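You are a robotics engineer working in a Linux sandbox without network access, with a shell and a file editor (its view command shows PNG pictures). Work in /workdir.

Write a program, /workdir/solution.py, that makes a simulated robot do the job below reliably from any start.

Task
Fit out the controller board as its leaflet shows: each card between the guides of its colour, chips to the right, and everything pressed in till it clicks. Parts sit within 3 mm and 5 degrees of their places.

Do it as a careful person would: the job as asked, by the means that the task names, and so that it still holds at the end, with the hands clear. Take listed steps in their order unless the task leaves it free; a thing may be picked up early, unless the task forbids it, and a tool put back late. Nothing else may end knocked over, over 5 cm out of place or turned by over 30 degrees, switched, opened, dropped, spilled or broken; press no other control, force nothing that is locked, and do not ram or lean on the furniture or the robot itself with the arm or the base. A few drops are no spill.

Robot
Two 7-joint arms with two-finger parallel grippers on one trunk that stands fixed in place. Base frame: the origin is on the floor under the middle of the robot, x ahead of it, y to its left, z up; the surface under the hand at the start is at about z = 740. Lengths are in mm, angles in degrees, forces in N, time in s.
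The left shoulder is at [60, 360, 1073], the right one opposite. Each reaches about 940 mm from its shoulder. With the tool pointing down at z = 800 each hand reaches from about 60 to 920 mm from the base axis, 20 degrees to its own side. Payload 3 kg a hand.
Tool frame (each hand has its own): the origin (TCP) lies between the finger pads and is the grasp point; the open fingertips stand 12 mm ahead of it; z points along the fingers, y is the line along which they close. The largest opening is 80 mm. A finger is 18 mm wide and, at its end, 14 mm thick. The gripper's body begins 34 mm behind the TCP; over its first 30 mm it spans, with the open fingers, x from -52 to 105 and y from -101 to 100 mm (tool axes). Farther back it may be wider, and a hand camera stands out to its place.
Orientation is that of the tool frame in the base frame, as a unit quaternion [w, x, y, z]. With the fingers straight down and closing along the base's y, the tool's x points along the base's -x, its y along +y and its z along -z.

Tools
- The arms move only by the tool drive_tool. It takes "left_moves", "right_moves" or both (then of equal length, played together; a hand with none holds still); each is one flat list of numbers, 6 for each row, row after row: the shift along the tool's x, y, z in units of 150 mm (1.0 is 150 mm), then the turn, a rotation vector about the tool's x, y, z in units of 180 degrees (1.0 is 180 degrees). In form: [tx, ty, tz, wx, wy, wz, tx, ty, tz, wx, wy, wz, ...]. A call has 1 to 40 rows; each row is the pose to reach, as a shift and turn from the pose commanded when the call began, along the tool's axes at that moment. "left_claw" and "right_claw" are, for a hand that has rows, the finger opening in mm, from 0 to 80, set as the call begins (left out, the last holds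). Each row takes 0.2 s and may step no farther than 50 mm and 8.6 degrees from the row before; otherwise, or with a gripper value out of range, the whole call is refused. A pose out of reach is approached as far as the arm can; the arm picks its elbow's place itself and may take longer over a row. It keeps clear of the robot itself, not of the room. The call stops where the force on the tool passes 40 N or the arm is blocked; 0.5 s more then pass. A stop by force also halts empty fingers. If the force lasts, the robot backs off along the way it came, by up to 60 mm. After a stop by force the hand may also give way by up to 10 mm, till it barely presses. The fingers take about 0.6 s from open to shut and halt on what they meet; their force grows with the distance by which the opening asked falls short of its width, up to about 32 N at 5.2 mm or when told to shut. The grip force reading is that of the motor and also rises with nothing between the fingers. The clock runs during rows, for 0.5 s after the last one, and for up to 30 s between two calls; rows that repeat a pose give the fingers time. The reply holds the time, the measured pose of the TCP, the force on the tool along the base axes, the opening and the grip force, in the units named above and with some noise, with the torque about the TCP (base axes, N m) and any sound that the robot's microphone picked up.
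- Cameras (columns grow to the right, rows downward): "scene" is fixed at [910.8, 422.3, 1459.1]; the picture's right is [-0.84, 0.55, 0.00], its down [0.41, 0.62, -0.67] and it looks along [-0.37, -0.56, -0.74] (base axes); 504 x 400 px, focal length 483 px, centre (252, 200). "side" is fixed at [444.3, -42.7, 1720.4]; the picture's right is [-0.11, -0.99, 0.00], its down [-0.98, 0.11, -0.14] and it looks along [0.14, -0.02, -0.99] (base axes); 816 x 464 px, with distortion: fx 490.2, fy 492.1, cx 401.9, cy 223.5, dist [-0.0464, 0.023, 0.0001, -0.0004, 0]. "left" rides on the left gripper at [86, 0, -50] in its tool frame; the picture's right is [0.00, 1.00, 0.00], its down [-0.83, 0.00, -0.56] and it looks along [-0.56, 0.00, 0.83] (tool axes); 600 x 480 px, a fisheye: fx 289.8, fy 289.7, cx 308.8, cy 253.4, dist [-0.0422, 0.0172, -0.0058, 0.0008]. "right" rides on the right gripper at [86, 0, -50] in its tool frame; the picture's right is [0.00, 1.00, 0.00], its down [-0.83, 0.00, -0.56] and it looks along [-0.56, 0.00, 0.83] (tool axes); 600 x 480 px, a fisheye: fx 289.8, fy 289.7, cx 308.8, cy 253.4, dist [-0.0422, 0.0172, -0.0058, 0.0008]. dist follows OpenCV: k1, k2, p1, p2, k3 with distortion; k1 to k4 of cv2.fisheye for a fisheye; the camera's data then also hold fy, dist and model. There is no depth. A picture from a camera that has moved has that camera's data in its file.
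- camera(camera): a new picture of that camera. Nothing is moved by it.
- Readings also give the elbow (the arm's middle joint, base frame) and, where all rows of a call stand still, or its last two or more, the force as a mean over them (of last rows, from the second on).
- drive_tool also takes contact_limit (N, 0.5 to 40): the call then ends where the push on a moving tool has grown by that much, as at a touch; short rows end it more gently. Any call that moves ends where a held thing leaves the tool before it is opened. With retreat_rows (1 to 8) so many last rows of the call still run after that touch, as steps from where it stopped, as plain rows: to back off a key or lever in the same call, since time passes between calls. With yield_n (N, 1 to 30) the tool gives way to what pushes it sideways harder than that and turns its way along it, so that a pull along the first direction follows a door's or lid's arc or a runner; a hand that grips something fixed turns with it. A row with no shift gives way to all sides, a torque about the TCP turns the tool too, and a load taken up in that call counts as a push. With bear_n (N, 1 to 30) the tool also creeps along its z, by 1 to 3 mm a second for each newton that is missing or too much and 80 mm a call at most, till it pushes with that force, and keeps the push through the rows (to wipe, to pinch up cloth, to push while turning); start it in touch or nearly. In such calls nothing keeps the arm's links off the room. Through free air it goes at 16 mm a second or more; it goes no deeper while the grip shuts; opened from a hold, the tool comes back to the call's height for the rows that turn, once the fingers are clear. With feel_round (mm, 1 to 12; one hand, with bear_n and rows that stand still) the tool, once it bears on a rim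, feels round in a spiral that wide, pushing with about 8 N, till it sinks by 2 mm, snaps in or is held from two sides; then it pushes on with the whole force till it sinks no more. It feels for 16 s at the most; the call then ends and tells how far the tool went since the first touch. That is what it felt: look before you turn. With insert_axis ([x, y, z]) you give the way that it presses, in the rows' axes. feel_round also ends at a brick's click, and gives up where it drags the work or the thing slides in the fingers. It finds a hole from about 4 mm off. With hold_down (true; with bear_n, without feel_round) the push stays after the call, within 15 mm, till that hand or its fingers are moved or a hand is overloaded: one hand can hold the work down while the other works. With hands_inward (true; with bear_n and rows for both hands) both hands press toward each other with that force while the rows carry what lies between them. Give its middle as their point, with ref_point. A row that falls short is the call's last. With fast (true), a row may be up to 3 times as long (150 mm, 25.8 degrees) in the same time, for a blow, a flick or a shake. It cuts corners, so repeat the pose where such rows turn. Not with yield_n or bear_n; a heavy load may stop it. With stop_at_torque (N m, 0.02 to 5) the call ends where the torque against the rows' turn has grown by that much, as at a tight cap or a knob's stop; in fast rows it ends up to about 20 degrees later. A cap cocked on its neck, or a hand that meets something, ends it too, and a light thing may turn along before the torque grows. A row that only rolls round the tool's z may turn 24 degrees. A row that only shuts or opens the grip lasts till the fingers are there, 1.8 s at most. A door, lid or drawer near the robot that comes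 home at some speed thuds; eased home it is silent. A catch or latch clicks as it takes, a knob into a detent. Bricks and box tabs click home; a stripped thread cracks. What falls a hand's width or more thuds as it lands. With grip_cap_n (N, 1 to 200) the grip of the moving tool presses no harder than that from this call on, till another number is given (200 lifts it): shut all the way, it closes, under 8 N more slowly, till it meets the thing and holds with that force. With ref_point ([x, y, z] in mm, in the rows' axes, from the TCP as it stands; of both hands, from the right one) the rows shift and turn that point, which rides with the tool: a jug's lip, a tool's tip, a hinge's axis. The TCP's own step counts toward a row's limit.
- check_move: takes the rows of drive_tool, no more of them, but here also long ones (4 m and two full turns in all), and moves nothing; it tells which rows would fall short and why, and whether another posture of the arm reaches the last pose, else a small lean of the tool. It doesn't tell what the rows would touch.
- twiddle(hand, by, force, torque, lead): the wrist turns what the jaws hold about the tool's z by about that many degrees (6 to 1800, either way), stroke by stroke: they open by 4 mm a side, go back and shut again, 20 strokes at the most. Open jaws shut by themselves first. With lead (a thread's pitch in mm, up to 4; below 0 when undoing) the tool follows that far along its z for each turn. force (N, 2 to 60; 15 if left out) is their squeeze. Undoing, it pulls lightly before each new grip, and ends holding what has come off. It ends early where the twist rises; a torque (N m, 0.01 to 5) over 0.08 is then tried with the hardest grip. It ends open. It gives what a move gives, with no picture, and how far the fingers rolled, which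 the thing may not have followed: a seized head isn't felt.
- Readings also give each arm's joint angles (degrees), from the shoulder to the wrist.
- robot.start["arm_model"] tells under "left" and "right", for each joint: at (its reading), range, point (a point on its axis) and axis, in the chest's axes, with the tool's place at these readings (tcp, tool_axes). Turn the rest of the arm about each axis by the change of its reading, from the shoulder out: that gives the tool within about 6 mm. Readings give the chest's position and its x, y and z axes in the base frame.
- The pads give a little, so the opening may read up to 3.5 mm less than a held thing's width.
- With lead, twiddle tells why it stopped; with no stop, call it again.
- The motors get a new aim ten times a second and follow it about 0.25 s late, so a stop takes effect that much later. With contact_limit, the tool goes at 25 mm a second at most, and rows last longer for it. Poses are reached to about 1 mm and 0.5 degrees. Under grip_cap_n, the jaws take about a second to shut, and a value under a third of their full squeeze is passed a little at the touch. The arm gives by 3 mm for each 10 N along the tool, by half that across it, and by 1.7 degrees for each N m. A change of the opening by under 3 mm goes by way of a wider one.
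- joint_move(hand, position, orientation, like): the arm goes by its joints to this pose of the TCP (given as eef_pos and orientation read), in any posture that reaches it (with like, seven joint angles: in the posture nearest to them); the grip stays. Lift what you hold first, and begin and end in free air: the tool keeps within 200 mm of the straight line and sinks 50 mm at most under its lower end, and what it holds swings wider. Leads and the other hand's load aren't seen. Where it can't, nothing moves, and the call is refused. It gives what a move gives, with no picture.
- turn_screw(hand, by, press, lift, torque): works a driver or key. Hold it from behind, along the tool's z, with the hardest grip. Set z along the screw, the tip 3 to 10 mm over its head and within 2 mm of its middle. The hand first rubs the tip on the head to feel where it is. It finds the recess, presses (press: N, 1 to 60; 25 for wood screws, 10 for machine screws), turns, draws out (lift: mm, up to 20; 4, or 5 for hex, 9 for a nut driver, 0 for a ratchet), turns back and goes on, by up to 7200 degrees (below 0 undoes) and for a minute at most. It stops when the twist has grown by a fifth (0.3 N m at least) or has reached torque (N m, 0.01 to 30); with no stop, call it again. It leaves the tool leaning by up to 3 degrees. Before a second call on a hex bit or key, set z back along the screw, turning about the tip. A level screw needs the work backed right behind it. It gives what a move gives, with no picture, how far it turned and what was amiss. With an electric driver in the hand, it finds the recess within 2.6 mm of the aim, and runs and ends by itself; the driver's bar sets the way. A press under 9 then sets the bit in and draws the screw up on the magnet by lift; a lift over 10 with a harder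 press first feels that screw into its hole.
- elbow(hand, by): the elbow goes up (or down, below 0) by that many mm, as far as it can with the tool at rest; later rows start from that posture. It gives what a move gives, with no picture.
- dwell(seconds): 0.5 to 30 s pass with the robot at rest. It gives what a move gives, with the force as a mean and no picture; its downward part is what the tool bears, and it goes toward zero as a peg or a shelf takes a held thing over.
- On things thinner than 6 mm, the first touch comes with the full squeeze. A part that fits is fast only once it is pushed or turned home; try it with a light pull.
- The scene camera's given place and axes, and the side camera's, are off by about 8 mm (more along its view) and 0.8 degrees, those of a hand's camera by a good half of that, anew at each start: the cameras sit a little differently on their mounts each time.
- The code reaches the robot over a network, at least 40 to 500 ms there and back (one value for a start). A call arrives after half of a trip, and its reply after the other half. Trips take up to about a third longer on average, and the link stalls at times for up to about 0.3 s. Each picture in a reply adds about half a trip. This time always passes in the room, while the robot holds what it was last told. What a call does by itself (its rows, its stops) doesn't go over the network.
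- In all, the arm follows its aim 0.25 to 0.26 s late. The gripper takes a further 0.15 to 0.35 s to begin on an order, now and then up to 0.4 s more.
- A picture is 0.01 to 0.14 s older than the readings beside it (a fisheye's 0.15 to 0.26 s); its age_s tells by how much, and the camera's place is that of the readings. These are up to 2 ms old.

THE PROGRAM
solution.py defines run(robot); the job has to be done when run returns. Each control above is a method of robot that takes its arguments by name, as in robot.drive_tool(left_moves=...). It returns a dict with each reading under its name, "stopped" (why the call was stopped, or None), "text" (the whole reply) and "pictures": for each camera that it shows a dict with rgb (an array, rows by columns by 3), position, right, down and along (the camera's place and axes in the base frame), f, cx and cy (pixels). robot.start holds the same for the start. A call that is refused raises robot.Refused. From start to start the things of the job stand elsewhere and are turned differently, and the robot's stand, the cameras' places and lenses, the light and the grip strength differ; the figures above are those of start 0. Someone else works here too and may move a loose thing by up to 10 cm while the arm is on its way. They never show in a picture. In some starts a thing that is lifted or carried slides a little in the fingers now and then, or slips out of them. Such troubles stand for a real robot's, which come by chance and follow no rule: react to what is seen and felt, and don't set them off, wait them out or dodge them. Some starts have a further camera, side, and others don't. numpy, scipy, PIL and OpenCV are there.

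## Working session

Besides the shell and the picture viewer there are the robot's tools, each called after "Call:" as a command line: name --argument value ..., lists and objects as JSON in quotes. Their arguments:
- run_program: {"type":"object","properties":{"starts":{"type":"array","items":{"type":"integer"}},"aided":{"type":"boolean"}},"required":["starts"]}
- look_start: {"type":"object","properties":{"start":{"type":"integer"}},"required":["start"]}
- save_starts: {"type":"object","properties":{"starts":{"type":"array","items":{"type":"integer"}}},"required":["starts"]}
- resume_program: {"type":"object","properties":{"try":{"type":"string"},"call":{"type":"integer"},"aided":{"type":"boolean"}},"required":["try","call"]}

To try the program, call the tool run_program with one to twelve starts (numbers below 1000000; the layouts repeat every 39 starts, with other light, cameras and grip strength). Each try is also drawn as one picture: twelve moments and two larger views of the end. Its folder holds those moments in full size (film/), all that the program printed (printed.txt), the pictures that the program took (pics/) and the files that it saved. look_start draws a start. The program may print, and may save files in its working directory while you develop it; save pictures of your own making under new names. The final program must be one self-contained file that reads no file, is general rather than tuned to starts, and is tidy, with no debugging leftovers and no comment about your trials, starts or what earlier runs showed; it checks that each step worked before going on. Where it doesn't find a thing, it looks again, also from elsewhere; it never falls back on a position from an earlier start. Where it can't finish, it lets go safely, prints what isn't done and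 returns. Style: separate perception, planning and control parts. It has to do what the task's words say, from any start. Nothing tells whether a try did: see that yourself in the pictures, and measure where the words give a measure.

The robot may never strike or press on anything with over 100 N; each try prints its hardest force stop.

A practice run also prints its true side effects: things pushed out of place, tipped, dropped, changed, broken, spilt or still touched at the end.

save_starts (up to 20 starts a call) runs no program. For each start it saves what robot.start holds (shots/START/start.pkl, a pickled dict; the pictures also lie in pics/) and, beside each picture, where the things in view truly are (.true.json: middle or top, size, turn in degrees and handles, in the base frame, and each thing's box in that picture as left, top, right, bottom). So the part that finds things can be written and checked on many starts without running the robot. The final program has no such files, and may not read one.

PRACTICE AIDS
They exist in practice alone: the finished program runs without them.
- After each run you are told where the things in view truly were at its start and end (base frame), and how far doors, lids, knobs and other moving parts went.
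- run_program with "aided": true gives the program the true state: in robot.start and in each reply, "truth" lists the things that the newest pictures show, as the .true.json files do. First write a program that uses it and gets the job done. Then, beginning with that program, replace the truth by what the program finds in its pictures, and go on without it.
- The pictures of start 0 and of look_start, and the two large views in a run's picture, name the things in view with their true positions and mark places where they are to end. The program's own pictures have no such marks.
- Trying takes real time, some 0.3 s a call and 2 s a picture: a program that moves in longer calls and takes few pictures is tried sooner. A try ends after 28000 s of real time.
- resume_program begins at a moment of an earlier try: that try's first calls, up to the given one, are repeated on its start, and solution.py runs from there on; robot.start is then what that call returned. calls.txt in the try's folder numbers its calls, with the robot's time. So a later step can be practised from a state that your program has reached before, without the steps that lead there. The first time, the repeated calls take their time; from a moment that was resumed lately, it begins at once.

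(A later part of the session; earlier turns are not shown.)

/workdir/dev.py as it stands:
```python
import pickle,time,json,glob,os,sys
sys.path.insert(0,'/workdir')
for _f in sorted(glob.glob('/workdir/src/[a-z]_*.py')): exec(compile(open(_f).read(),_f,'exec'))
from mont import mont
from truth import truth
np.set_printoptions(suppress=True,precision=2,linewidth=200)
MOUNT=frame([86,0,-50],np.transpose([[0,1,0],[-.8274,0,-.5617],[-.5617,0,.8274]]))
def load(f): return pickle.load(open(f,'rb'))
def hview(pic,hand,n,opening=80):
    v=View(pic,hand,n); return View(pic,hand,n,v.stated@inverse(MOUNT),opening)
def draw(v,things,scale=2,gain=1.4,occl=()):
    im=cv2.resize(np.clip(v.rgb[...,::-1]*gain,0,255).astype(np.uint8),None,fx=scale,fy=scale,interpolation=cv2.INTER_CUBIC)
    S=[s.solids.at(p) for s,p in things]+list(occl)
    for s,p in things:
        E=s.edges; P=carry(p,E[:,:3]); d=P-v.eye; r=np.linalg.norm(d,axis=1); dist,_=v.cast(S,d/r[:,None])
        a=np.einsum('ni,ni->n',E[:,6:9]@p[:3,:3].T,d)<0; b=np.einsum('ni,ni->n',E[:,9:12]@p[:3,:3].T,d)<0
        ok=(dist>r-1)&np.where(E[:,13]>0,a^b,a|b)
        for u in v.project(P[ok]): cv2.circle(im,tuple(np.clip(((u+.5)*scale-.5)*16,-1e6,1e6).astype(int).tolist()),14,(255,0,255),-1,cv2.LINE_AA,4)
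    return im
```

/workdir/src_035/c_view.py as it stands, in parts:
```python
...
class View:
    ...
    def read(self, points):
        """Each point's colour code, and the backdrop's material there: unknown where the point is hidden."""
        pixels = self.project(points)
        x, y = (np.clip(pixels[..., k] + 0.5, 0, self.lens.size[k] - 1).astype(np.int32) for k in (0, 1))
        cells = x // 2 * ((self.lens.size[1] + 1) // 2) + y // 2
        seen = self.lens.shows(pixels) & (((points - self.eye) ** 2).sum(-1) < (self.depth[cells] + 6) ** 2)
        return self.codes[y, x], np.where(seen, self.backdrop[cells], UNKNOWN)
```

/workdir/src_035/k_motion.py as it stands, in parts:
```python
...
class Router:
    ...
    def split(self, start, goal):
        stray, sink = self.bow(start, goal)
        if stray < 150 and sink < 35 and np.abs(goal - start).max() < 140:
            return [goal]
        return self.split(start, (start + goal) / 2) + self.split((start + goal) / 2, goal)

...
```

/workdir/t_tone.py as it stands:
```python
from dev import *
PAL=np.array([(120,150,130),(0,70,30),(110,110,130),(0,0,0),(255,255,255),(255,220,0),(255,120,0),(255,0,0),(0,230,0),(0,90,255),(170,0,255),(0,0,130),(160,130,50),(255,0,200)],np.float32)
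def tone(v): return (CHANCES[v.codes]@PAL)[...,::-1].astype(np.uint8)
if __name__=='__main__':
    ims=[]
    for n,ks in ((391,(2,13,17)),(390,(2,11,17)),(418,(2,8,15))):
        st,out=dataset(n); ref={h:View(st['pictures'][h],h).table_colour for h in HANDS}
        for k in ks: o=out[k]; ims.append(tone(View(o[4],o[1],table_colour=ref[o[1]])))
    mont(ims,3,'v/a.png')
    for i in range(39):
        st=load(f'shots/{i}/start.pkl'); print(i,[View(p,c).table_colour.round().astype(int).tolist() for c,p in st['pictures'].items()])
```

```bash
cd /workdir && cat src/a_base.py src/b_shapes.py; cat snap.py; cat tmp/q.py; ls runs | tail -30
```

```text
"""Fit out the controller board as its leaflet shows.

Lengths are in mm and angles in degrees; a pose is a 4 x 4 matrix in the base frame.
The file has four parts: the shapes of things, perception, planning and control.
"""
import itertools
import re
from dataclasses import dataclass
from functools import cached_property, lru_cache

import cv2
import numpy as np
from scipy.ndimage import gaussian_filter
from scipy.spatial import ConvexHull
from scipy.spatial.transform import Rotation

EX, EY, EZ = np.eye(3)
HANDS = ("right", "left")


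def turn(vector):
    """The rotation matrices of rotation vectors."""
    vector = np.array(vector, float)
    flat = Rotation.from_rotvec(vector.reshape(-1, 3), degrees=True).as_matrix()
    return flat.reshape(vector.shape + (3,))


def turn_vector(matrix):
    """The rotation vectors of rotation matrices."""
    m = np.asarray(matrix)[..., :3, :3]
    return Rotation.from_matrix(m.reshape(-1, 3, 3)).as_rotvec(degrees=True).reshape(m.shape[:-1])


def frame(position=(0, 0, 0), rotation=np.eye(3)):
    position, rotation = np.asarray(position, float), np.asarray(rotation, float)
    pose = np.zeros(np.broadcast_shapes(position.shape[:-1], rotation.shape[:-2]) + (4, 4))
    pose[..., :3, :3], pose[..., :3, 3], pose[..., 3, 3] = rotation, position, 1
    return pose


def yawed(position, yaw):
    return frame(position, turn(np.multiply.outer(yaw, EZ)))


def shifted(pose, shift):
    return frame(pose[..., :3, 3] + shift, pose[..., :3, :3])


def nudged(pose, change):
    """The pose after a shift and a turn along its own axes."""
    change = np.asarray(change, float)
    return pose @ frame(change[..., :3], turn(change[..., 3:]))


def difference(pose, other):
    """The shift and turn that nudge pose into other."""
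    step = inverse(pose) @ other
    return np.concatenate([step[..., :3, 3], turn_vector(step)], -1)


def inverse(pose):
    back = np.swapaxes(pose[..., :3, :3], -1, -2)
    return frame(-(back @ pose[..., :3, 3:])[..., 0], back)


def carry(pose, points):
    """Points given in the pose's frame, expressed in the frame outside it."""
    if np.ndim(points) == 1:
        return pose[..., :3, :3] @ np.asarray(points, float) + pose[..., :3, 3]
    return points @ np.swapaxes(pose[..., :3, :3], -1, -2) + pose[..., None, :3, 3]


def unit(vector):
    return vector / (np.linalg.norm(vector, axis=-1, keepdims=True) + 1e-12)


def grid(*axes):
    return np.stack(np.meshgrid(*axes, indexing="ij"), -1).reshape(-1, len(axes)).astype(float)


def spread(low, high, step):
    return np.linspace(low, high, int(np.ceil(abs(high - low) / step)) + 1)


def read_pose(reply, hand):
    w, x, y, z = reply[f"{hand}_orientation"]
    return frame(reply[f"{hand}_eef_pos"], Rotation.from_quat([x, y, z, w]).as_matrix())
# ======================================================================================
# Shapes: the things of the job and the hand, built of boxes and upright cylinders
# ======================================================================================

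TABLE = 740.0

# Each material's red, green and blue as multiples of the table's, and how much darker and brighter it may look.
COLOURS = {
    "table": (1.04, 1.04, 1.04, 0.30, 0.15), "circuit": (0.44, 0.60, 0.52, 0.50, 0.20),
    "black": (0.42, 0.38, 0.42, 0.90, 0.25), "white": (1.52, 1.34, 1.42, 0.40, 0.25),
    "yellow": (1.69, 1.19, 0.39, 0.45, 0.20), "orange": (1.50, 0.69, 0.33, 0.45, 0.20),
    "red": (1.25, 0.37, 0.38, 0.45, 0.20), "green": (0.49, 0.84, 0.58, 0.45, 0.20),
    "blue": (0.37, 0.56, 1.08, 0.35, 0.20), "purple": (0.59, 0.33, 0.75, 0.40, 0.25),
    "navy": (0.25, 0.29, 0.48, 0.35, 0.20), "brass": (0.72, 0.56, 0.36, 0.40, 0.35),
}
MATERIALS = (*COLOURS, "unknown")
GROUND, CIRCUIT, UNKNOWN = map(MATERIALS.index, ("table", "circuit", "unknown"))
# A material, another that it is easily taken for, and how much that one counts for it.
LOOKALIKES = (("circuit", "green", 0.7), ("green", "circuit", 0.3), ("blue", "navy", 0.7), ("navy", "blue", 0.5),
              ("white", "black", 0.3), ("yellow", "brass", 0.5), ("brass", "yellow", 0.7))


@dataclass
class Solids:
    pose: np.ndarray
    half: np.ndarray
    round: np.ndarray
    material: np.ndarray

    def at(self, pose):
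        return Solids(pose @ self.pose, self.half, self.round, self.material)

    def cast(self, origin, rays):
        """For rays from one point: how far the first solid is, and its material (-1 for none)."""
        offset = self.pose[:, :3, 3] - origin
        clear = (offset ** 2).sum(1) - (self.half ** 2).sum(1)
        ray, solid = np.nonzero(rays @ offset.T > np.where(clear > 0, np.sqrt(np.abs(clear)), -np.inf))
        start = -np.einsum("si,sij->sj", offset, self.pose[:, :3, :3])
        way = np.einsum("ni,nij->nj", rays[ray], self.pose[solid, :3, :3])
        reach = pierce(start[solid], way, self.half[solid], self.round[solid])
        hits = np.flatnonzero(np.isfinite(reach))
        hits = hits[np.argsort(-reach[hits])]
        distance, material = np.full(len(rays), np.inf), np.full(len(rays), -1)
        distance[ray[hits]], material[ray[hits]] = reach[hits], self.material[solid[hits]]
        return distance, material

    def contains(self, point):
        return (np.abs(carry(inverse(self.pose), point)) < self.half).all(1).any()

    def lattice(self, step, inset=0.0, skin=False):
        """Points that fill the solids or cover their skin, and each point's material."""
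        points, materials = [], []
        for pose, half, is_round, material in zip(self.pose, self.half, self.round, self.material):
            half = np.maximum(half - inset, 0)
            local = grid(*(spread(-h, h, step) for h in half))
            if skin:
                local = local[(np.abs(local) >= half - 1e-6).any(1)]
            if is_round:
                local[:, :2] = unit(local[:, :2]) * np.abs(local[:, :2]).max(1, keepdims=True)
            points.append(carry(pose, local))
            materials.append(np.full(len(local), material))
        return np.vstack(points), np.concatenate(materials)

    def surface(self, count):
        """About so many points spread evenly over the faces: place, normal times area, and material."""
        areas = 4 * self.half.prod(1, keepdims=True) / self.half * np.where(self.round, np.pi / 4, 1)[:, None]
        ends = np.cumsum(np.repeat(areas, 2))
        face = np.searchsorted(ends, (np.arange(count) + 0.5) / count * ends[-1])
        solid, normals = face // 6, np.eye(3)[face // 2 % 3] * (face % 2 * 2 - 1)[:, None]
        local = np.where(normals, normals, np.outer(np.arange(count), [0.8192, 0.6710, 0.5497]) % 1 * 2 - 1)
        rounded = self.round[solid]
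        local[rounded, :2] = unit(local[rounded, :2]) * np.abs(local[rounded, :2]).max(1, keepdims=True)
        normals = np.where((rounded & (normals[:, 2] == 0))[:, None], local * [1, 1, 0], normals)
        points, normals = np.einsum("nij,knj->kni", self.pose[solid, :3, :3], [local * self.half[solid], normals])
        return points + self.pose[solid, :3, 3], normals * ends[-1] / count, self.material[solid]

    def outline(self, step):
        """Points on the edges: place, direction, the normals of both faces, material and smoothness."""
        rows = []
        for pose, half, is_round, material in zip(self.pose, self.half, self.round, self.material):
            local = []
            if is_round:
                for angle in range(0, 360, 15):
                    out, before, after = turn(np.outer([angle, angle - 7.5, angle + 7.5], EZ)) @ EX
                    local += [(out * half + up * half, np.cross(EZ, out), out, up, 0) for up in (EZ, -EZ)]
                    local += [(out * half + z * EZ, EZ, before, after, 1) for z in stations(half[2], step)]
            else:
                for i, a, b in itertools.product(range(3), (-1, 1), (-1, 1)):
                    along, first, second = np.roll(np.eye(3), -i, 0) * [[1], [a], [b]]
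                    local += [((first + second) * half + s * along, along, first, second, 0)
                              for s in stations(half[i], step)]
            rows += [[*carry(pose, point), *(np.array(ways) @ pose[:3, :3].T).ravel(), material, smooth]
                     for point, *ways, smooth in local]
        return np.array(rows)


def stations(half, step):
    """Places along an edge, short of its corners."""
    if half < 2:
        return []
    count = int(np.ceil((2 * half - 2) / step))
    return (np.arange(count) + 0.5) / count * (2 * half - 2) - half + 1


def pierce(start, way, half, is_round):
    """How far rays go before they enter a box or cylinder, all in that solid's own frame."""
    way = np.where(np.abs(way) < 1e-9, 1e-9, way)
    middle, span = -start / way, half / np.abs(way)
    enter, leave = (middle - span).max(-1), (middle + span).min(-1)
    square = (way[..., :2] ** 2).sum(-1)
    middle = -(start * way)[..., :2].sum(-1) / square
    room = half[..., 0] ** 2 - ((start + middle[..., None] * way)[..., :2] ** 2).sum(-1)
    span = np.sign(room) * np.sqrt(np.abs(room) / square)
    enter = np.where(is_round, np.maximum(enter, middle - span), enter)
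    leave = np.where(is_round, np.minimum(leave, middle + span), leave)
    return np.where((enter < leave) & (enter > 0), enter, np.inf)


def box(material, size, heights, at=(0, 0), is_round=False):
    return Solids(frame([[*at, np.mean(heights)]]), np.array([[*size, heights[1] - heights[0]]]) / 2,
                  np.array([is_round]), np.array([MATERIALS.index(material)]))


def cylinder(material, radius, heights, at=(0, 0)):
    return box(material, (2 * radius, 2 * radius), heights, at, True)


def hole(size, height, at, is_round=False, material="black"):
    """An opening in a face at this height, as the eye sees it."""
    return box(material, size, (height - 0.1, height + 0.1), at, is_round)


def rim(material, size, width, height):
    """A flat frame, so wide, around a rectangle."""
    (x, y), heights = size, (height - 1, height)
    return [box(material, (width, y), heights, (side * (x + width) / 2, 0)) for side in (-1, 1)] + [
        box(material, (x, width), heights, (0, side * (y + width) / 2)) for side in (-1, 1)]


def join(groups):
    return Solids(*(np.concatenate(values) for values in zip(*(vars(group).values() for group in groups))))


UPRIGHT, INVERTED = (0, 0, 0), (180, 0, 0)
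ON_FACE, ON_END = (90, 0, 0), (0, 90, 0)
WAYS = unit(np.array([way for way in grid(*[range(-2, 3)] * 3) if np.abs(way).max() == 2]))


class Shape:
    """A rigid thing. Its frame lies under its middle, with z upward and x along its longer side.

    The first solid is the one to grip. A turn about z by 360 / turns leaves the shape as it is.
    """

    def __init__(self, solids, turns=1, rests=(UPRIGHT,), entry=0.0, step=3.0):
        self.solids, self.turns, self.entry = join(solids), turns, entry
        self.body, self.half = self.solids.pose[0, :3, 3], self.solids.half[0]
        self.colour = self.solids.material[0]
        self.edges = self.solids.outline(step)
        self.edges = self.edges[self.edges[:, 12] != UNKNOWN]
        self.skin = self.solids.lattice(max(step, 4), skin=True)[0]
        hull = ConvexHull(self.skin)
        self.corners, self.shadow = self.skin[hull.vertices], hull.area / 4
        self.height = round(self.skin[:, 2].max())
        self.rests = frame(rotation=turn(rests))
        self.spins = yawed((0, 0, 0), np.arange(turns) * 360 / turns)

    @cached_property
    def patches(self):
        """Bits of the skin: place, normal times area, material, and from which of the WAYS each is seen."""
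        points, normals, materials = self.solids.surface(600)
        seen = np.transpose([self.solids.cast(eye, unit(points - eye))[0] > np.linalg.norm(points - eye, axis=1) - 0.05
                             for eye in WAYS * 2000])
        kept = np.flatnonzero(seen.any(1))
        kept = kept[np.linspace(0, len(kept) - 1, 240).astype(int)]
        unhidden = seen[kept] | (normals[kept] @ WAYS.T < 0)
        return points[kept], normals[kept] * seen.any(1).sum() / 240, materials[kept], unhidden.T

    def clearance(self, poses):
        """How high the lowest point is above the table."""
        return (poses[..., 2, :3] @ self.corners.T).min(-1) + poses[..., 2, 3] - TABLE

    def resting(self, rest, place, yaw):
        """The pose on the table, with the body over the place."""
        pose = yawed((*place, TABLE), yaw) @ rest @ frame(-self.body)
        return shifted(pose, -np.multiply.outer(self.clearance(pose), EZ))


def card_shape(colour):
    """On its back, a card leans on its tab; on its face it lies on its heat sink, if it has one."""
    solids = [box(colour, (44, 13), (69, 84)), box("circuit", (70, 1.6), (8, 70)),
              box("brass", (36, 1.6), (0, 8), (-8.5, 0))]
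    if colour == "white":
        solids += [box("black", (30, 3), (28, 58), (0, -2.3))]
    else:
        solids += [box("black", (32, 9), (28, 60), (-8, -5.3)), box("unknown", (8, 9), (35, 55), (18, -5.3))]
    return Shape(solids, 1, (86.2 * EX if colour == "white" else ON_FACE, -85.5 * EX), entry=44, step=4)


def plug_shape(colour, length, loop):
    return Shape([box(colour, (length, 14), (11, 28)), box(colour, (length - 3.5, 9.5), (0, 11)),
                  box("black", (loop, 3), (35, 38))]
                 + [box("black", (3, 3), (28, 35), (side * (loop - 3) / 2, 0)) for side in (-1, 1)],
                 2, (UPRIGHT, ON_FACE, ON_END), entry=10)


def can_shape(colour, radius, height):
    return Shape([cylinder(colour, radius, (0, height)), hole((1.7 * radius,) * 2, height, (0, 0), True, "white")],
                 24, (UPRIGHT, ON_FACE, INVERTED), entry=10)


CARD_COLOURS = ("white", "red", "yellow", "green", "blue")
SHAPES = {f"{colour} card": card_shape(colour) for colour in CARD_COLOURS}
SHAPES.update({
    "relay": Shape([box("white", (28, 21), (11, 44))]
                   + [box("brass", (6, 1), (0, 11), at) for at in grid((-8.5, 8.5), (-7, 7))],
                   2, (UPRIGHT, ON_FACE, ON_END, INVERTED), entry=10.5),
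    "memory cell": can_shape("purple", 8.5, 34),
    "capacitor": can_shape("navy", 15, 46),
    "fuse": Shape([box("yellow", (29, 9), (10, 30))]
                  + [box("white", (8, 1.2), (0, 10), (x, 0)) for x in (-8.5, 8.5)],
                  2, (ON_FACE, ON_END, INVERTED), entry=10.5),
    "orange plug": plug_shape("orange", 21, 11),
    "green plug": plug_shape("green", 33, 25),
})

CARD_SLOTS = [(18, 145 - 36 * i) for i in range(5)]
RELAY_SOCKETS, FUSE_SOCKETS = [(43, -48), (43, -95)], [(-6, -48), (-6, -95)]
CELL_SOCKET, CAPACITOR_SOCKET, ORANGE_SOCKET, GREEN_SOCKET = (-25, -143), (40, -143), (-55, -98), (-55, -40)

# The leaflet's steps: what goes in, and its pose on the board when it has clicked home.
STEPS = [(f"{colour} card", frame((*at, 15))) for colour, at in zip(CARD_COLOURS, CARD_SLOTS)]
STEPS += [("relay", frame((*at, 15))) for at in RELAY_SOCKETS]
STEPS += [("memory cell", frame((*CELL_SOCKET, 13))), ("capacitor", frame((*CAPACITOR_SOCKET, 13)))]
STEPS += [("fuse", frame((*at, 15))) for at in FUSE_SOCKETS]
STEPS += [("orange plug", yawed((*ORANGE_SOCKET, 15), 90)), ("green plug", yawed((*GREEN_SOCKET, 15), 90))]


def board_shape():
    solids = [box("circuit", (150, 340), (9, 12)), box("black", (164, 364), (0, 4))]
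    for colour, (x, y) in zip(CARD_COLOURS, CARD_SLOTS):
        solids += [box("black", (61, 9), (12, 24), (x, y))]
        solids += [box(colour, (4.5, 11), (12, 66), (x + dx, y)) for dx in (-38, 38)]
        solids += [box("white", (4, 4), (12, 66), at) for at in grid((-33.7, 33.7), (-3.5, 3.5)) + (x, y)]
    for at in RELAY_SOCKETS:
        solids += [box("black", (31, 25.5), (12, 25.4), at)]
    for at in FUSE_SOCKETS:
        solids += [box("black", (32, 13.5), (12, 25.4), at)]
    solids += [cylinder("black", 11.5, (12, 23), CELL_SOCKET), cylinder("white", 18.5, (12, 23), CAPACITOR_SOCKET),
               hole((30.6, 30.6), 23, CAPACITOR_SOCKET, True, "brass"),
               box("orange", (18, 26.5), (12, 25), ORANGE_SOCKET), hole((11, 19), 25, ORANGE_SOCKET),
               box("green", (18, 38), (12, 25), GREEN_SOCKET), hole((11, 31), 25, GREEN_SOCKET)]
    return Shape(solids, step=6)


BLOCK_POCKETS, BLOCK_SLOTS = (58.75, 11.75), (-28.6, -62.7)
STAND_SLOTS, SLOT_FLOOR, CARD_LEAN = range(-72, 73, 36), 5, frame(rotation=turn(3 * EX))
LEAFLET_LEAN = frame(rotation=turn(27 * EY))
SHAPES.update({
    "board": board_shape(),
    "board's rim": Shape(rim("circuit", (110, 300), 20, 12) + rim("table", (168, 368), 12, 1), step=6),
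    "block": Shape([box("white", (50, 157.4), (0, 15))] + [hole((25, 17), 15, (0, y)) for y in BLOCK_POCKETS]
                   + [hole((26.4, 2.6), 15, (0, y)) for y in BLOCK_SLOTS], step=5),
    "stand": Shape([box("black", (82, 180), (0, 27))], 2, step=6),
    "leaflet": Shape([box("unknown", (140, 420), (0, 297), (70, 0)).at(LEAFLET_LEAN)], step=30),
    "leaflet's foot": Shape([box("white", (1, 420), (0, 24)).at(LEAFLET_LEAN), box("table", (14, 420), (0, 1), (-7, 0))]
                            + [box("table", (50, 50), (0, 1), (30, y)) for y in (-235, 235)], step=6),
})


def hand_solids(opening):
    """The two fingers, and the rest of the hand, in the tool frame."""
    fingers = [box("unknown", (18, thick), heights, (0, side * (opening + thick) / 2)) for side in (-1, 1)
               for thick, heights in ((14, (-3, 12)), (16, (-7, -3)), (18.5, (-11, -7)), (21.5, (-16, -11)),
                                      (25, (-34, -16)))]
    rest = [box("unknown", (44, 204), (-55, -34)), box("unknown", (64, 206), (-100, -55)),
            box("unknown", (26, 34), (-85, -46), (-40, 0)), box("unknown", (20, 32), (-85, -50), (88, 0)),
            box("unknown", (82, 32), (-95, -62), (71, 0)), cylinder("unknown", 50, (-150, -100))]
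    return join(fingers), join(rest)
from data import *
_cache={}
def snap(run,n):
    """run like '014_start0'"""
    if run not in _cache: _cache[run]=load(f'/workdir/runs/{run}/snap.pkl')
    colours,S=_cache[run]; s=S[n]; sc=Scene.__new__(Scene); sc.errors,sc.table_colours=s['errors'],colours
    sc.board,sc.leaflet=Thing('board',s['board']),Thing('leaflet',s['leaflet'])
    T=[Thing(**t) for t in s['things']]; sc.stand,sc.block,sc.parts=T[0],T[1],T[2:]
    pic=dict(s['pic'],rgb=cv2.imdecode(s['pic']['rgb'],1)); v=sc.view(pic,s['hand'],s['tool'],s['opening'])
    return sc,v,s
def overlay(v,things,box=None,scale=1.0,occl=(),gain=1.0):
    x0,y0,x1,y1=box or (0,0,600,480)
    im=cv2.resize(np.clip(v.rgb[y0:y1,x0:x1,::-1]*130*gain,0,255).astype(np.uint8),None,fx=scale,fy=scale,interpolation=cv2.INTER_CUBIC)
    for (s,p,col) in things:
        E=s.edges; P=carry(p,E[:,:3]); d=P-v.eye; r=np.linalg.norm(d,axis=1); dist,_=v.cast([s.solids.at(p)]+list(occl),d/r[:,None])
        a=np.einsum('ni,ni->n',E[:,6:9]@p[:3,:3].T,d)<0; b=np.einsum('ni,ni->n',E[:,9:12]@p[:3,:3].T,d)<0
        for q in v.project(P[(dist>r-1)&np.where(E[:,13]>0,a^b,a|b)]): cv2.circle(im,tuple(np.clip(((q-[x0,y0]+.5)*scale-.5)*16,-1e6,1e6).astype(int).tolist()),15,col,-1,cv2.LINE_AA,4)
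    return im
MAG,YEL,CYA=(255,0,255),(0,255,255),(255,255,0)
if __name__=='__main__':
    ims=[]; lab=[]
    for a in sys.argv[1:]:
        run,ns=a.split(':')
        for n in map(int,ns.split(',')):
            sc,v,s=snap(run,n); lab.append(n)
            if s['kind']:
                sh=SHAPES[s['kind']]; g=None
                th=[(sh,s['tool']@inverse(s['grip']),MAG)]+([(sh,s['tool']@inverse(g),MAG)] if g is not None else [])
                ims.append(overlay(v,th,(160,120,460,480),1.0))
            else: ims.append(overlay(v,[(t.shape,t.pose,MAG) for t in sc.loose() if t.pose is not None],occl=sc.solids()))
    mont(ims,4 if ims[0].shape[1]<400 else 2,'v/a.png',labels=lab)
import sys; sys.path.insert(0,'/workdir')
from snap import *
ims=[]
for n in (37,38,39,75):
    sc,v,s=snap('039_start653',n)
    c=v.project(np.array([[619,-26,745.]]))[0].astype(int); x0,y0=np.clip(c-[80,70],0,[440,340])
    f=[t for t in snap('039_start653',75)[0].parts if t.kind=='fuse' and t.pose is not None and t.step is None]
    ims.append(overlay(v,[(t.shape,t.pose,MAG) for t in f],(x0,y0,x0+160,y0+140),3.0,gain=0.9))
print(f[0].pose.round(2),[t for t in s['truth'] if 'fuse' in t['name']], sc.block.pose.round(1))
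mont(ims,2,'v/a.png')
032_start606
033_start606
034_start606
035_start624
035_start625
035_start626
035_start627
035_start628
035_start629
035_start630
035_start631
035_start633
035_start635
035_start636
035_start640
036_start636
037_start606
038_start641
038_start643
038_start644
038_start645
038_start647
038_start649
038_start650
038_start652
038_start653
038_start655
038_start658
038_start661
039_start653
```

```bash
cd /workdir && grep -n -E "^(PICK|SEEK|!!|ASIDE|BOARD|PRESS)" runs/039_start653/log.txt | tail -50
```

```text
1:SEEK v0-13  lost []
2:BOARD [720.1,-10.6] early [] errors [1.8,0.8,-1.2,0.3,0.5,0.2,-2.4,2.7,-10.1,-0.1,0.1,-0.1]
3:PICK #45 white card [572.2,140.8,821.4] left w13 open22 tilt3 cost6.8
21:PICK #72 red card [572.8,68.9,821.4] left w13 open22 tilt3 cost7.7
31:PICK #90 yellow card [571.,212.8,821.4] left w13 open22 tilt3 cost7.9
41:PICK #109 green card [572.5,104.8,821.4] left w13 open27 tilt3 cost5.9
51:PICK #127 blue card [571.6,176.8,821.4] right w13 open27 tilt3 cost5.9
61:PICK #146 relay [573.9,-303.,767.5] right w28 open42 tilt5 cost5.3
79:PICK #173 relay [453.2,32.5,767.5] right w28 open42 tilt0 cost5.2
97:PICK #199 memory cell [499.7,-39.8,757.] right w17 open31 tilt5 cost4.4
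113:PICK #223 capacitor [431.5,-163.7,763.] right w30 open44 tilt10 cost4.7
130:PICK #250 fuse [418.9,-76.,744.5] right w29 open43 tilt30 cost19.0
150:PICK #280 fuse [574.6,-181.5,765.] right w9 open23 tilt50 cost8.9
167:!! #308 there is no way to take a fuse to its place
168:SEEK v37-40 [('fuse', '[619.8,-24.2,744.5] up-0.00')] lost []
169:!! #322 there is no way to take a fuse to its place
170:SEEK v41-44 [('fuse', '[619.8,-24.2,744.5] up-0.00')] lost []
171:!! #335 there is no way to take a fuse to its place
172:SEEK v45-48 [('fuse', '[619.8,-24.1,744.5] up-0.00')] lost []
173:!! #348 there is no way to take a fuse to its place
174:SEEK v49-62 [('fuse', '[620.3,-24.2,745.7] up0.04')] lost []
175:!! #393 there is no way to take a fuse to its place
176:SEEK v63-66 [('fuse', '[619.8,-24.2,744.5] up-0.00')] lost []
177:!! #406 there is no way to take a fuse to its place
178:SEEK v67-70 [('fuse', '[619.8,-24.2,744.5] up-0.00')] lost []
179:!! #419 there is no way to take a fuse to its place
180:SEEK v71-74 [('fuse', '[619.9,-24.2,744.5] up-0.00')] lost []
181:PICK #432 fuse [619.9,-24.2,744.5] right ROUGH open47 tilt12 cost21.0
187:ASIDE
190:SEEK v76-79 [('fuse', '[415.,-91.4,744.5] up0.00')] lost []
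191:PICK #461 fuse [415.,-91.4,744.5] right w29 open43 tilt30 cost18.4
207:PICK #486 fuse [574.7,-181.6,765.] left w9 open23 tilt35 cost8.3
224:PICK #514 orange plug [865.8,-292.2,759.5] right w14 open28 tilt15 cost5.5
241:PICK #542 green plug [750.,-306.2,759.5] right w14 open28 tilt15 cost5.4
```

```bash
cd /workdir && python tmp/q.py; sed -n 176,192p runs/039_start653/log.txt; cat data.py | head -40; cat build.py
```

```text
[[ -0.88  -0.     0.47 610.46]
 [  0.47   0.     0.88 -41.84]
 [ -0.     1.    -0.   744.5 ]
 [  0.     0.     0.     1.  ]] [{'name': 'blade fuse', 'centre': [714.0, -58.0, 770.0], 'size': [9.0, 29.0, 30.0], 'yaw': -90.0, 'tilt': 0, 'foot_top_z': [755.0, 785.0]}, {'name': 'blade fuse', 'centre': [618.0, -28.0, 746.0], 'size': [9.0, 29.0, 30.0], 'yaw': 0.0, 'tilt': 87, 'foot_top_z': [740.0, 752.0]}] [[   1.     0.     0.   574.3]
 [  -0.     1.    -0.  -119.2]
 [  -0.     0.     1.   740. ]
 [   0.     0.     0.     1. ]]
SEEK v63-66 [('fuse', '[619.8,-24.2,744.5] up-0.00')] lost []
!! #406 there is no way to take a fuse to its place
SEEK v67-70 [('fuse', '[619.8,-24.2,744.5] up-0.00')] lost []
!! #419 there is no way to take a fuse to its place
SEEK v71-74 [('fuse', '[619.9,-24.2,744.5] up-0.00')] lost []
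PICK #432 fuse [619.9,-24.2,744.5] right ROUGH open47 tilt12 cost21.0
    #433 606s r drive [591.1,-7.9,892.8] F[-0.8,-0.4,0.] w47.4 
    v75 track fuse [0.5,-0.1,0.] [-0.,-0.6,-0.] g0.91
    #438 614s r grope4 [621.2,-24.9,756.7] F[-0.3,0.5,0.3] w47.4 the force on the tool changed by as much as was as
    #439 616s r drive [621.3,-25.,757.] F[-0.2,-0.1,1.2] w34.1 
    #440 618s r grope2.5 [621.7,-24.2,784.3] F[0.,-0.3,0.] w34.1 
ASIDE
    #445 626s r grope3 [420.6,-89.6,756.8] F[-0.3,0.2,1.3] w33.8 the force on the tool changed by as much as was as
    #446 628s r drive [420.2,-89.7,756.7] F[0.1,0.1,0.] w48.7 
SEEK v76-79 [('fuse', '[415.,-91.4,744.5] up0.00')] lost []
PICK #461 fuse [415.,-91.4,744.5] right w29 open43 tilt30 cost18.4
    #462 649s r drive [390.9,-73.8,892.3] F[0.4,0.2,0.] w43.0 
from dev import *
def dataset(n):
    f=glob.glob(f'/workdir/runs/*_start{n}/data.pkl')[-1]
    st,out=load(f)
    for o in out: o[4]['rgb']=cv2.imdecode(o[4]['rgb'],1)
    return st,out
def alltruth(st,out):
    T={}
    for t in st['truth']+[t for o in out for t in (o[5] or [])]: T.setdefault((t['name'],tuple(np.round(np.array(t['centre'])/4))),t)
    return list(T.values())
KIND={'relay':'relay','blade fuse':'fuse','green loop plug':'green plug','orange loop plug':'orange plug','capacitor':'capacitor','memory cell':'memory cell','card stand':'stand','parts block':'block'}
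KIND.update({f'{c} circuit card':f'{c} card' for c in CARD_COLOURS})
def truth_things(T):
    out=[]
    for t in T:
        k=KIND.get(t['name']); c=np.array(t['centre']); yaw=t['yaw']
        if k is None: continue
        s=SHAPES[k]
        if 'card' in k:
            P=yawed(c,yaw+90)@frame((0,0,0),turn([3 if k!='white card' else 3,0,0]))@frame((0,0 if k=='white card' else 1.6,-42))
        elif k=='fuse':
            P=yawed(c,yaw+90)@frame((0,0,0),turn([t['tilt'],0,0]))@frame((0,0,-15))
        elif k=='relay' and t['tilt']>45: continue
        else: P=yawed([*c[:2],TABLE],yaw+(90 if k in('relay','stand','block') else 0))
        out.append((k,P))
    return out
def true_board(st,out):
    b=[t for t in alltruth(st,out) if t['name']=='parts block'][0]['centre']
    return frame([b[0]+145,round((b[1]+108.5)/10)*10,TABLE])

def pose_err(kind,P,Q):
    s=SHAPES[kind]; d=carry(P,s.body)-carry(Q,s.body)
    if s.turns>2: return d,np.degrees(np.arccos(min(1,P[:3,2]@Q[:3,2])))
    return d,min(np.linalg.norm(difference(P,Q@yawed((0,0,0),a))[3:]) for a in ((0,180) if s.turns==2 else (0,)))
def report(sc,TT,lim=(1.6,3.5)):
    out=[]
    for th in sc.loose():
        if th.pose is None: out.append(f'{th.kind}: LOST'); continue
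        E=[pose_err(k,th.pose,P) for k,P in TT if k==th.kind]
        if not E: continue
import glob,sys
def source(skip=()):
    return '\n\n'.join(open(f).read().strip('\n')+'\n' for f in sorted(glob.glob('/workdir/src/[a-z]_*.py')) if not any(s in f for s in skip))
if __name__=='__main__':
    s=source()
    for f in sys.argv[1:]: s+='\n\n'+open(f).read()
    open('/workdir/solution.py','w').write(s)
```

View /workdir/v/a.png

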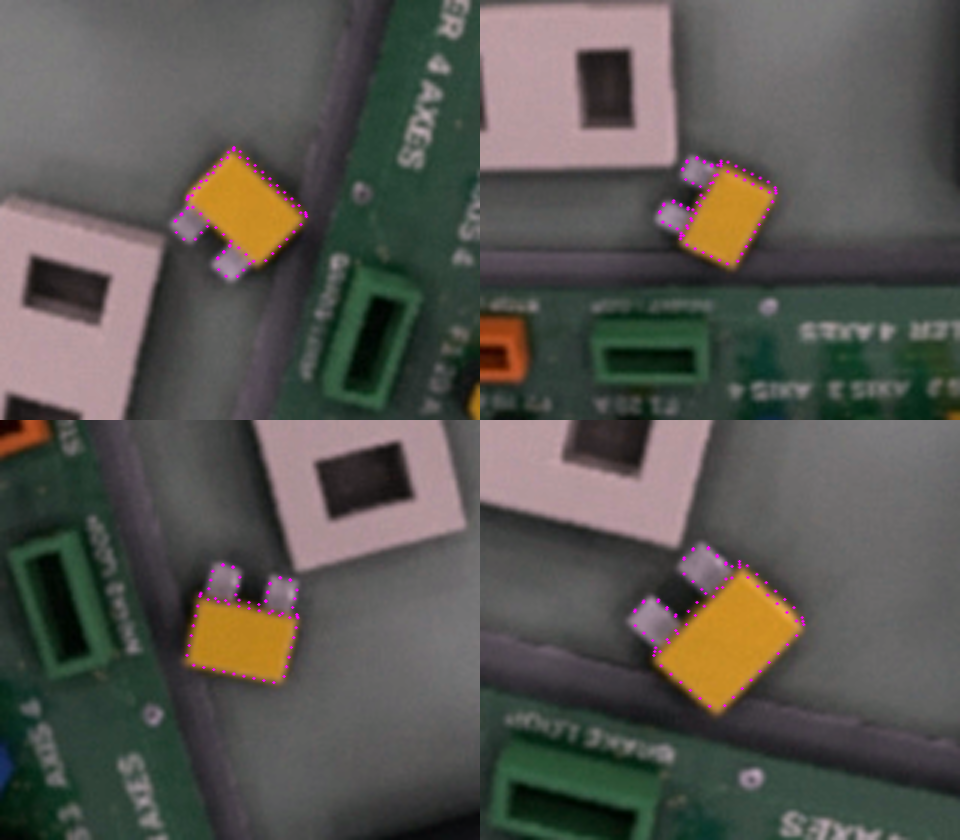

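```bash
cd /workdir && cp -r src src_038 && python - <<'E'
import glob,re
for f in sorted(glob.glob('runs/*/log.txt')):
    L=open(f).read().split('\n')
    for i,l in enumerate(L):
        if l.startswith('PICK') and 'ROUGH' in l and int(f[5:8])>=21:
            nxt=next((m for m in L[i+1:] if m.startswith(('ASIDE','!!','PICK'))),'')
            print(f[5:-8],l[5:],'->',nxt[:70])
E
```

```text
021_start511 #420 green plug [928.4,-226.8,759.5] right ROUGH open31 tilt36 cost18.1 -> ASIDE
021_start529 #204 relay [853.7,-30.2,768.8] right ROUGH open27 tilt19 cost28.9 -> !! #208 something is no longer where it was
021_start529 #457 relay [854.8,-27.2,770.4] right ROUGH open43 tilt28 cost12.4 -> !! #468 the relay is caught on something
021_start529 #483 relay [854.1,-28.2,773.6] right ROUGH open44 tilt28 cost17.1 -> !! #494 the relay is caught on something
021_start529 #508 relay [855.3,-28.5,771.9] right ROUGH open40 tilt39 cost19.8 -> !! #518 the relay is caught on something
021_start529 #533 relay [853.7,-28.8,774.3] right ROUGH open40 tilt28 cost24.0 -> !! #544 the relay is caught on something
021_start529 #591 relay [855.,-28.6,772.6] right ROUGH open29 tilt32 cost24.4 -> !! #596 the right arm has no free way
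021_start529 #596 relay [855.,-30.,772.6] right ROUGH open35 tilt24 cost16.2 -> !! #603 the fingers met something beside the relay
021_start529 #617 relay [854.7,-28.3,773.4] right ROUGH open43 tilt39 cost22.0 -> !! #628 the relay is caught on something
021_start529 #644 relay [854.4,-28.6,773.3] right ROUGH open45 tilt28 cost23.4 -> !! #655 the relay is caught on something
021_start529 #669 relay [854.3,-28.4,773.4] right ROUGH open43 tilt39 cost26.2 -> !! #679 the relay is caught on something
021_start529 #726 relay [854.7,-28.6,773.7] right ROUGH open45 tilt28 cost28.1 -> !! #737 the relay is caught on something
021_start529 #751 relay [854.2,-28.4,773.1] right ROUGH open43 tilt39 cost30.1 -> !! #762 the relay is caught on something
021_start529 #777 relay [853.4,-28.7,773.2] right ROUGH open45 tilt28 cost31.5 -> !! #788 the relay is caught on something
021_start529 #802 relay [854.2,-28.4,773.4] right ROUGH open43 tilt39 cost33.8 -> !! #813 the relay is caught on something
021_start529 #828 relay [853.4,-29.,774.8] right ROUGH open25 tilt19 cost29.5 -> !! #834 the fingers met something beside the relay
021_start529 #881 relay [855.,-28.5,773.] right ROUGH open29 tilt32 cost25.2 -> !! #886 the right arm has no free way
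021_start529 #886 relay [856.3,-29.4,773.] right ROUGH open36 tilt24 cost22.2 -> !! #893 the fingers met something beside the relay
021_start529 #907 relay [855.2,-28.3,773.6] right ROUGH open44 tilt28 cost37.0 -> !! #918 the relay is caught on something
021_start529 #932 relay [853.4,-28.9,774.7] right ROUGH open38 tilt24 cost27.9 -> !! #938 the fingers met something beside the relay
021_start529 #952 relay [853.9,-28.8,774.7] right ROUGH open23 tilt39 cost30.7 -> !! #958 the fingers met something beside the relay
021_start529 #1005 relay [854.7,-28.2,773.9] right ROUGH open43 tilt39 cost38.6 -> !! #1016 the relay is caught on something
021_start529 #1032 relay [856.2,-31.6,767.5] right ROUGH open37 tilt28 cost37.9 -> !! #1043 the relay is caught on something
021_start529 #1057 relay [854.4,-28.4,773.3] right ROUGH open43 tilt39 cost43.0 -> !! #1067 the relay is caught on something
021_start529 #1082 relay [855.,-29.5,770.4] right ROUGH open35 tilt24 cost29.4 -> !! #1088 the fingers met something beside the relay
021_start529 #1102 relay [853.7,-28.4,773.1] right ROUGH open45 tilt28 cost43.7 -> !! #1113 the relay is caught on something
021_start535 #554 fuse [719.9,-154.1,745.9] right ROUGH open39 tilt0 cost15.6 -> !! #562 the fingers met something beside the fuse
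021_start535 #576 fuse [719.4,-153.7,744.5] right ROUGH open47 tilt12 cost20.5 -> ASIDE
021_start537 #344 fuse [665.8,-249.,744.5] right ROUGH open39 tilt12 cost5.5 -> !! INJECTED fuse [670.8,-247.4,853.2]
022_start536 #290 fuse [620.3,-23.4,745.9] right ROUGH open39 tilt12 cost19.7 -> ASIDE
023_start554 #396 fuse [859.4,-183.8,750.5] right ROUGH open47 tilt12 cost17.1 -> ASIDE
023_start556 #392 fuse [429.8,-329.,750.] right ROUGH open24 tilt12 cost1.1 -> ASIDE
023_start556 #424 fuse [419.8,-139.4,750.] right ROUGH open24 tilt12 cost1.1 -> ASIDE
023_start556 #456 fuse [418.4,-140.1,750.] right ROUGH open24 tilt12 cost1.1 -> ASIDE
023_start556 #488 fuse [419.8,-139.1,750.] right ROUGH open23 tilt12 cost1.0 -> ASIDE
023_start556 #553 fuse [419.5,-140.6,750.] right ROUGH open24 tilt12 cost1.0 -> ASIDE
023_start556 #587 fuse [419.1,-140.1,750.] right ROUGH open24 tilt12 cost1.1 -> ASIDE
023_start556 #619 fuse [419.3,-139.8,750.] right ROUGH open23 tilt12 cost1.0 -> ASIDE
023_start556 #651 fuse [418.1,-140.5,750.] right ROUGH open24 tilt12 cost1.1 -> ASIDE
023_start556 #682 fuse [419.6,-139.3,750.] right ROUGH open23 tilt12 cost1.0 -> ASIDE
023_start556 #746 fuse [418.7,-140.3,750.] right ROUGH open24 tilt12 cost1.1 -> ASIDE
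023_start556 #778 fuse [418.4,-139.8,750.] right ROUGH open24 tilt12 cost1.1 -> ASIDE
023_start556 #810 fuse [419.,-139.7,750.] right ROUGH open23 tilt12 cost1.0 -> ASIDE
023_start556 #842 fuse [420.1,-139.9,750.] right ROUGH open23 tilt12 cost1.0 -> ASIDE
023_start556 #874 fuse [420.5,-139.1,750.] right ROUGH open24 tilt12 cost1.1 -> ASIDE
023_start556 #938 fuse [418.8,-140.3,750.] right ROUGH open23 tilt12 cost1.0 -> ASIDE
023_start556 #970 fuse [419.2,-140.2,750.] right ROUGH open24 tilt12 cost1.1 -> ASIDE
023_start556 #1002 fuse [419.5,-140.4,750.] right ROUGH open24 tilt12 cost1.0 -> ASIDE
023_start556 #1034 fuse [418.6,-140.3,750.] right ROUGH open24 tilt12 cost1.1 -> ASIDE
023_start556 #1065 fuse [419.5,-140.1,750.] right ROUGH open24 tilt12 cost1.1 -> ASIDE
023_start556 #1130 fuse [419.5,-140.6,750.] right ROUGH open24 tilt12 cost1.0 -> ASIDE
023_start556 #1164 fuse [419.7,-139.3,750.] right ROUGH open24 tilt12 cost1.1 -> ASIDE
023_start556 #1196 fuse [419.7,-139.6,750.] right ROUGH open24 tilt12 cost1.0 -> ASIDE
023_start556 #1227 fuse [419.1,-139.,750.] right ROUGH open24 tilt12 cost1.1 -> ASIDE
023_start556 #1258 fuse [419.1,-139.3,750.] right ROUGH open23 tilt12 cost1.1 -> ASIDE
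023_start567 #538 orange plug [664.7,-203.7,768.6] right ROUGH open29 tilt0 cost4.3 -> ASIDE
023_start568 #544 fuse [725.5,-143.3,745.8] right ROUGH open41 tilt12 cost8.0 -> ASIDE
023_start568 #609 orange plug [907.8,-243.9,759.5] right ROUGH open30 tilt36 cost6.5 -> ASIDE
023_start574 #530 fuse [720.1,-152.6,744.5] right ROUGH open47 tilt12 cost20.6 -> ASIDE
029_start568 #346 fuse [725.6,-143.3,746.3] right ROUGH open41 tilt12 cost8.7 -> ASIDE
029_start568 #415 orange plug [907.7,-243.6,759.5] right ROUGH open29 tilt36 cost6.8 -> ASIDE
030_start593 #196 relay [911.1,-414.2,754.] right ROUGH open36 tilt48 cost5.0 -> !! #197 the right arm has no free way
030_start593 #197 relay [911.1,-414.2,754.] right ROUGH open37 tilt36 cost5.7 -> !! #201 something is no longer where it was
030_start607 #372 fuse [724.7,-143.4,746.2] right ROUGH open48 tilt12 cost10.0 -> ASIDE
030_start607 #441 orange plug [906.9,-243.6,759.5] right ROUGH open29 tilt28 cost7.0 -> ASIDE
030_start613 #482 fuse [721.3,-153.9,745.7] right ROUGH open41 tilt0 cost14.7 -> !! #489 the fingers met something beside the fuse
030_start613 #503 fuse [721.4,-153.6,744.5] right ROUGH open47 tilt12 cost17.5 -> ASIDE
030_start615 #297 fuse [666.8,-248.6,744.5] right ROUGH open39 tilt12 cost5.5 -> ASIDE
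035_start628 #418 green plug [929.1,-226.5,759.5] right ROUGH open31 tilt36 cost16.5 -> ASIDE
039_start653 #432 fuse [619.9,-24.2,744.5] right ROUGH open47 tilt12 cost21.0 -> ASIDE
```

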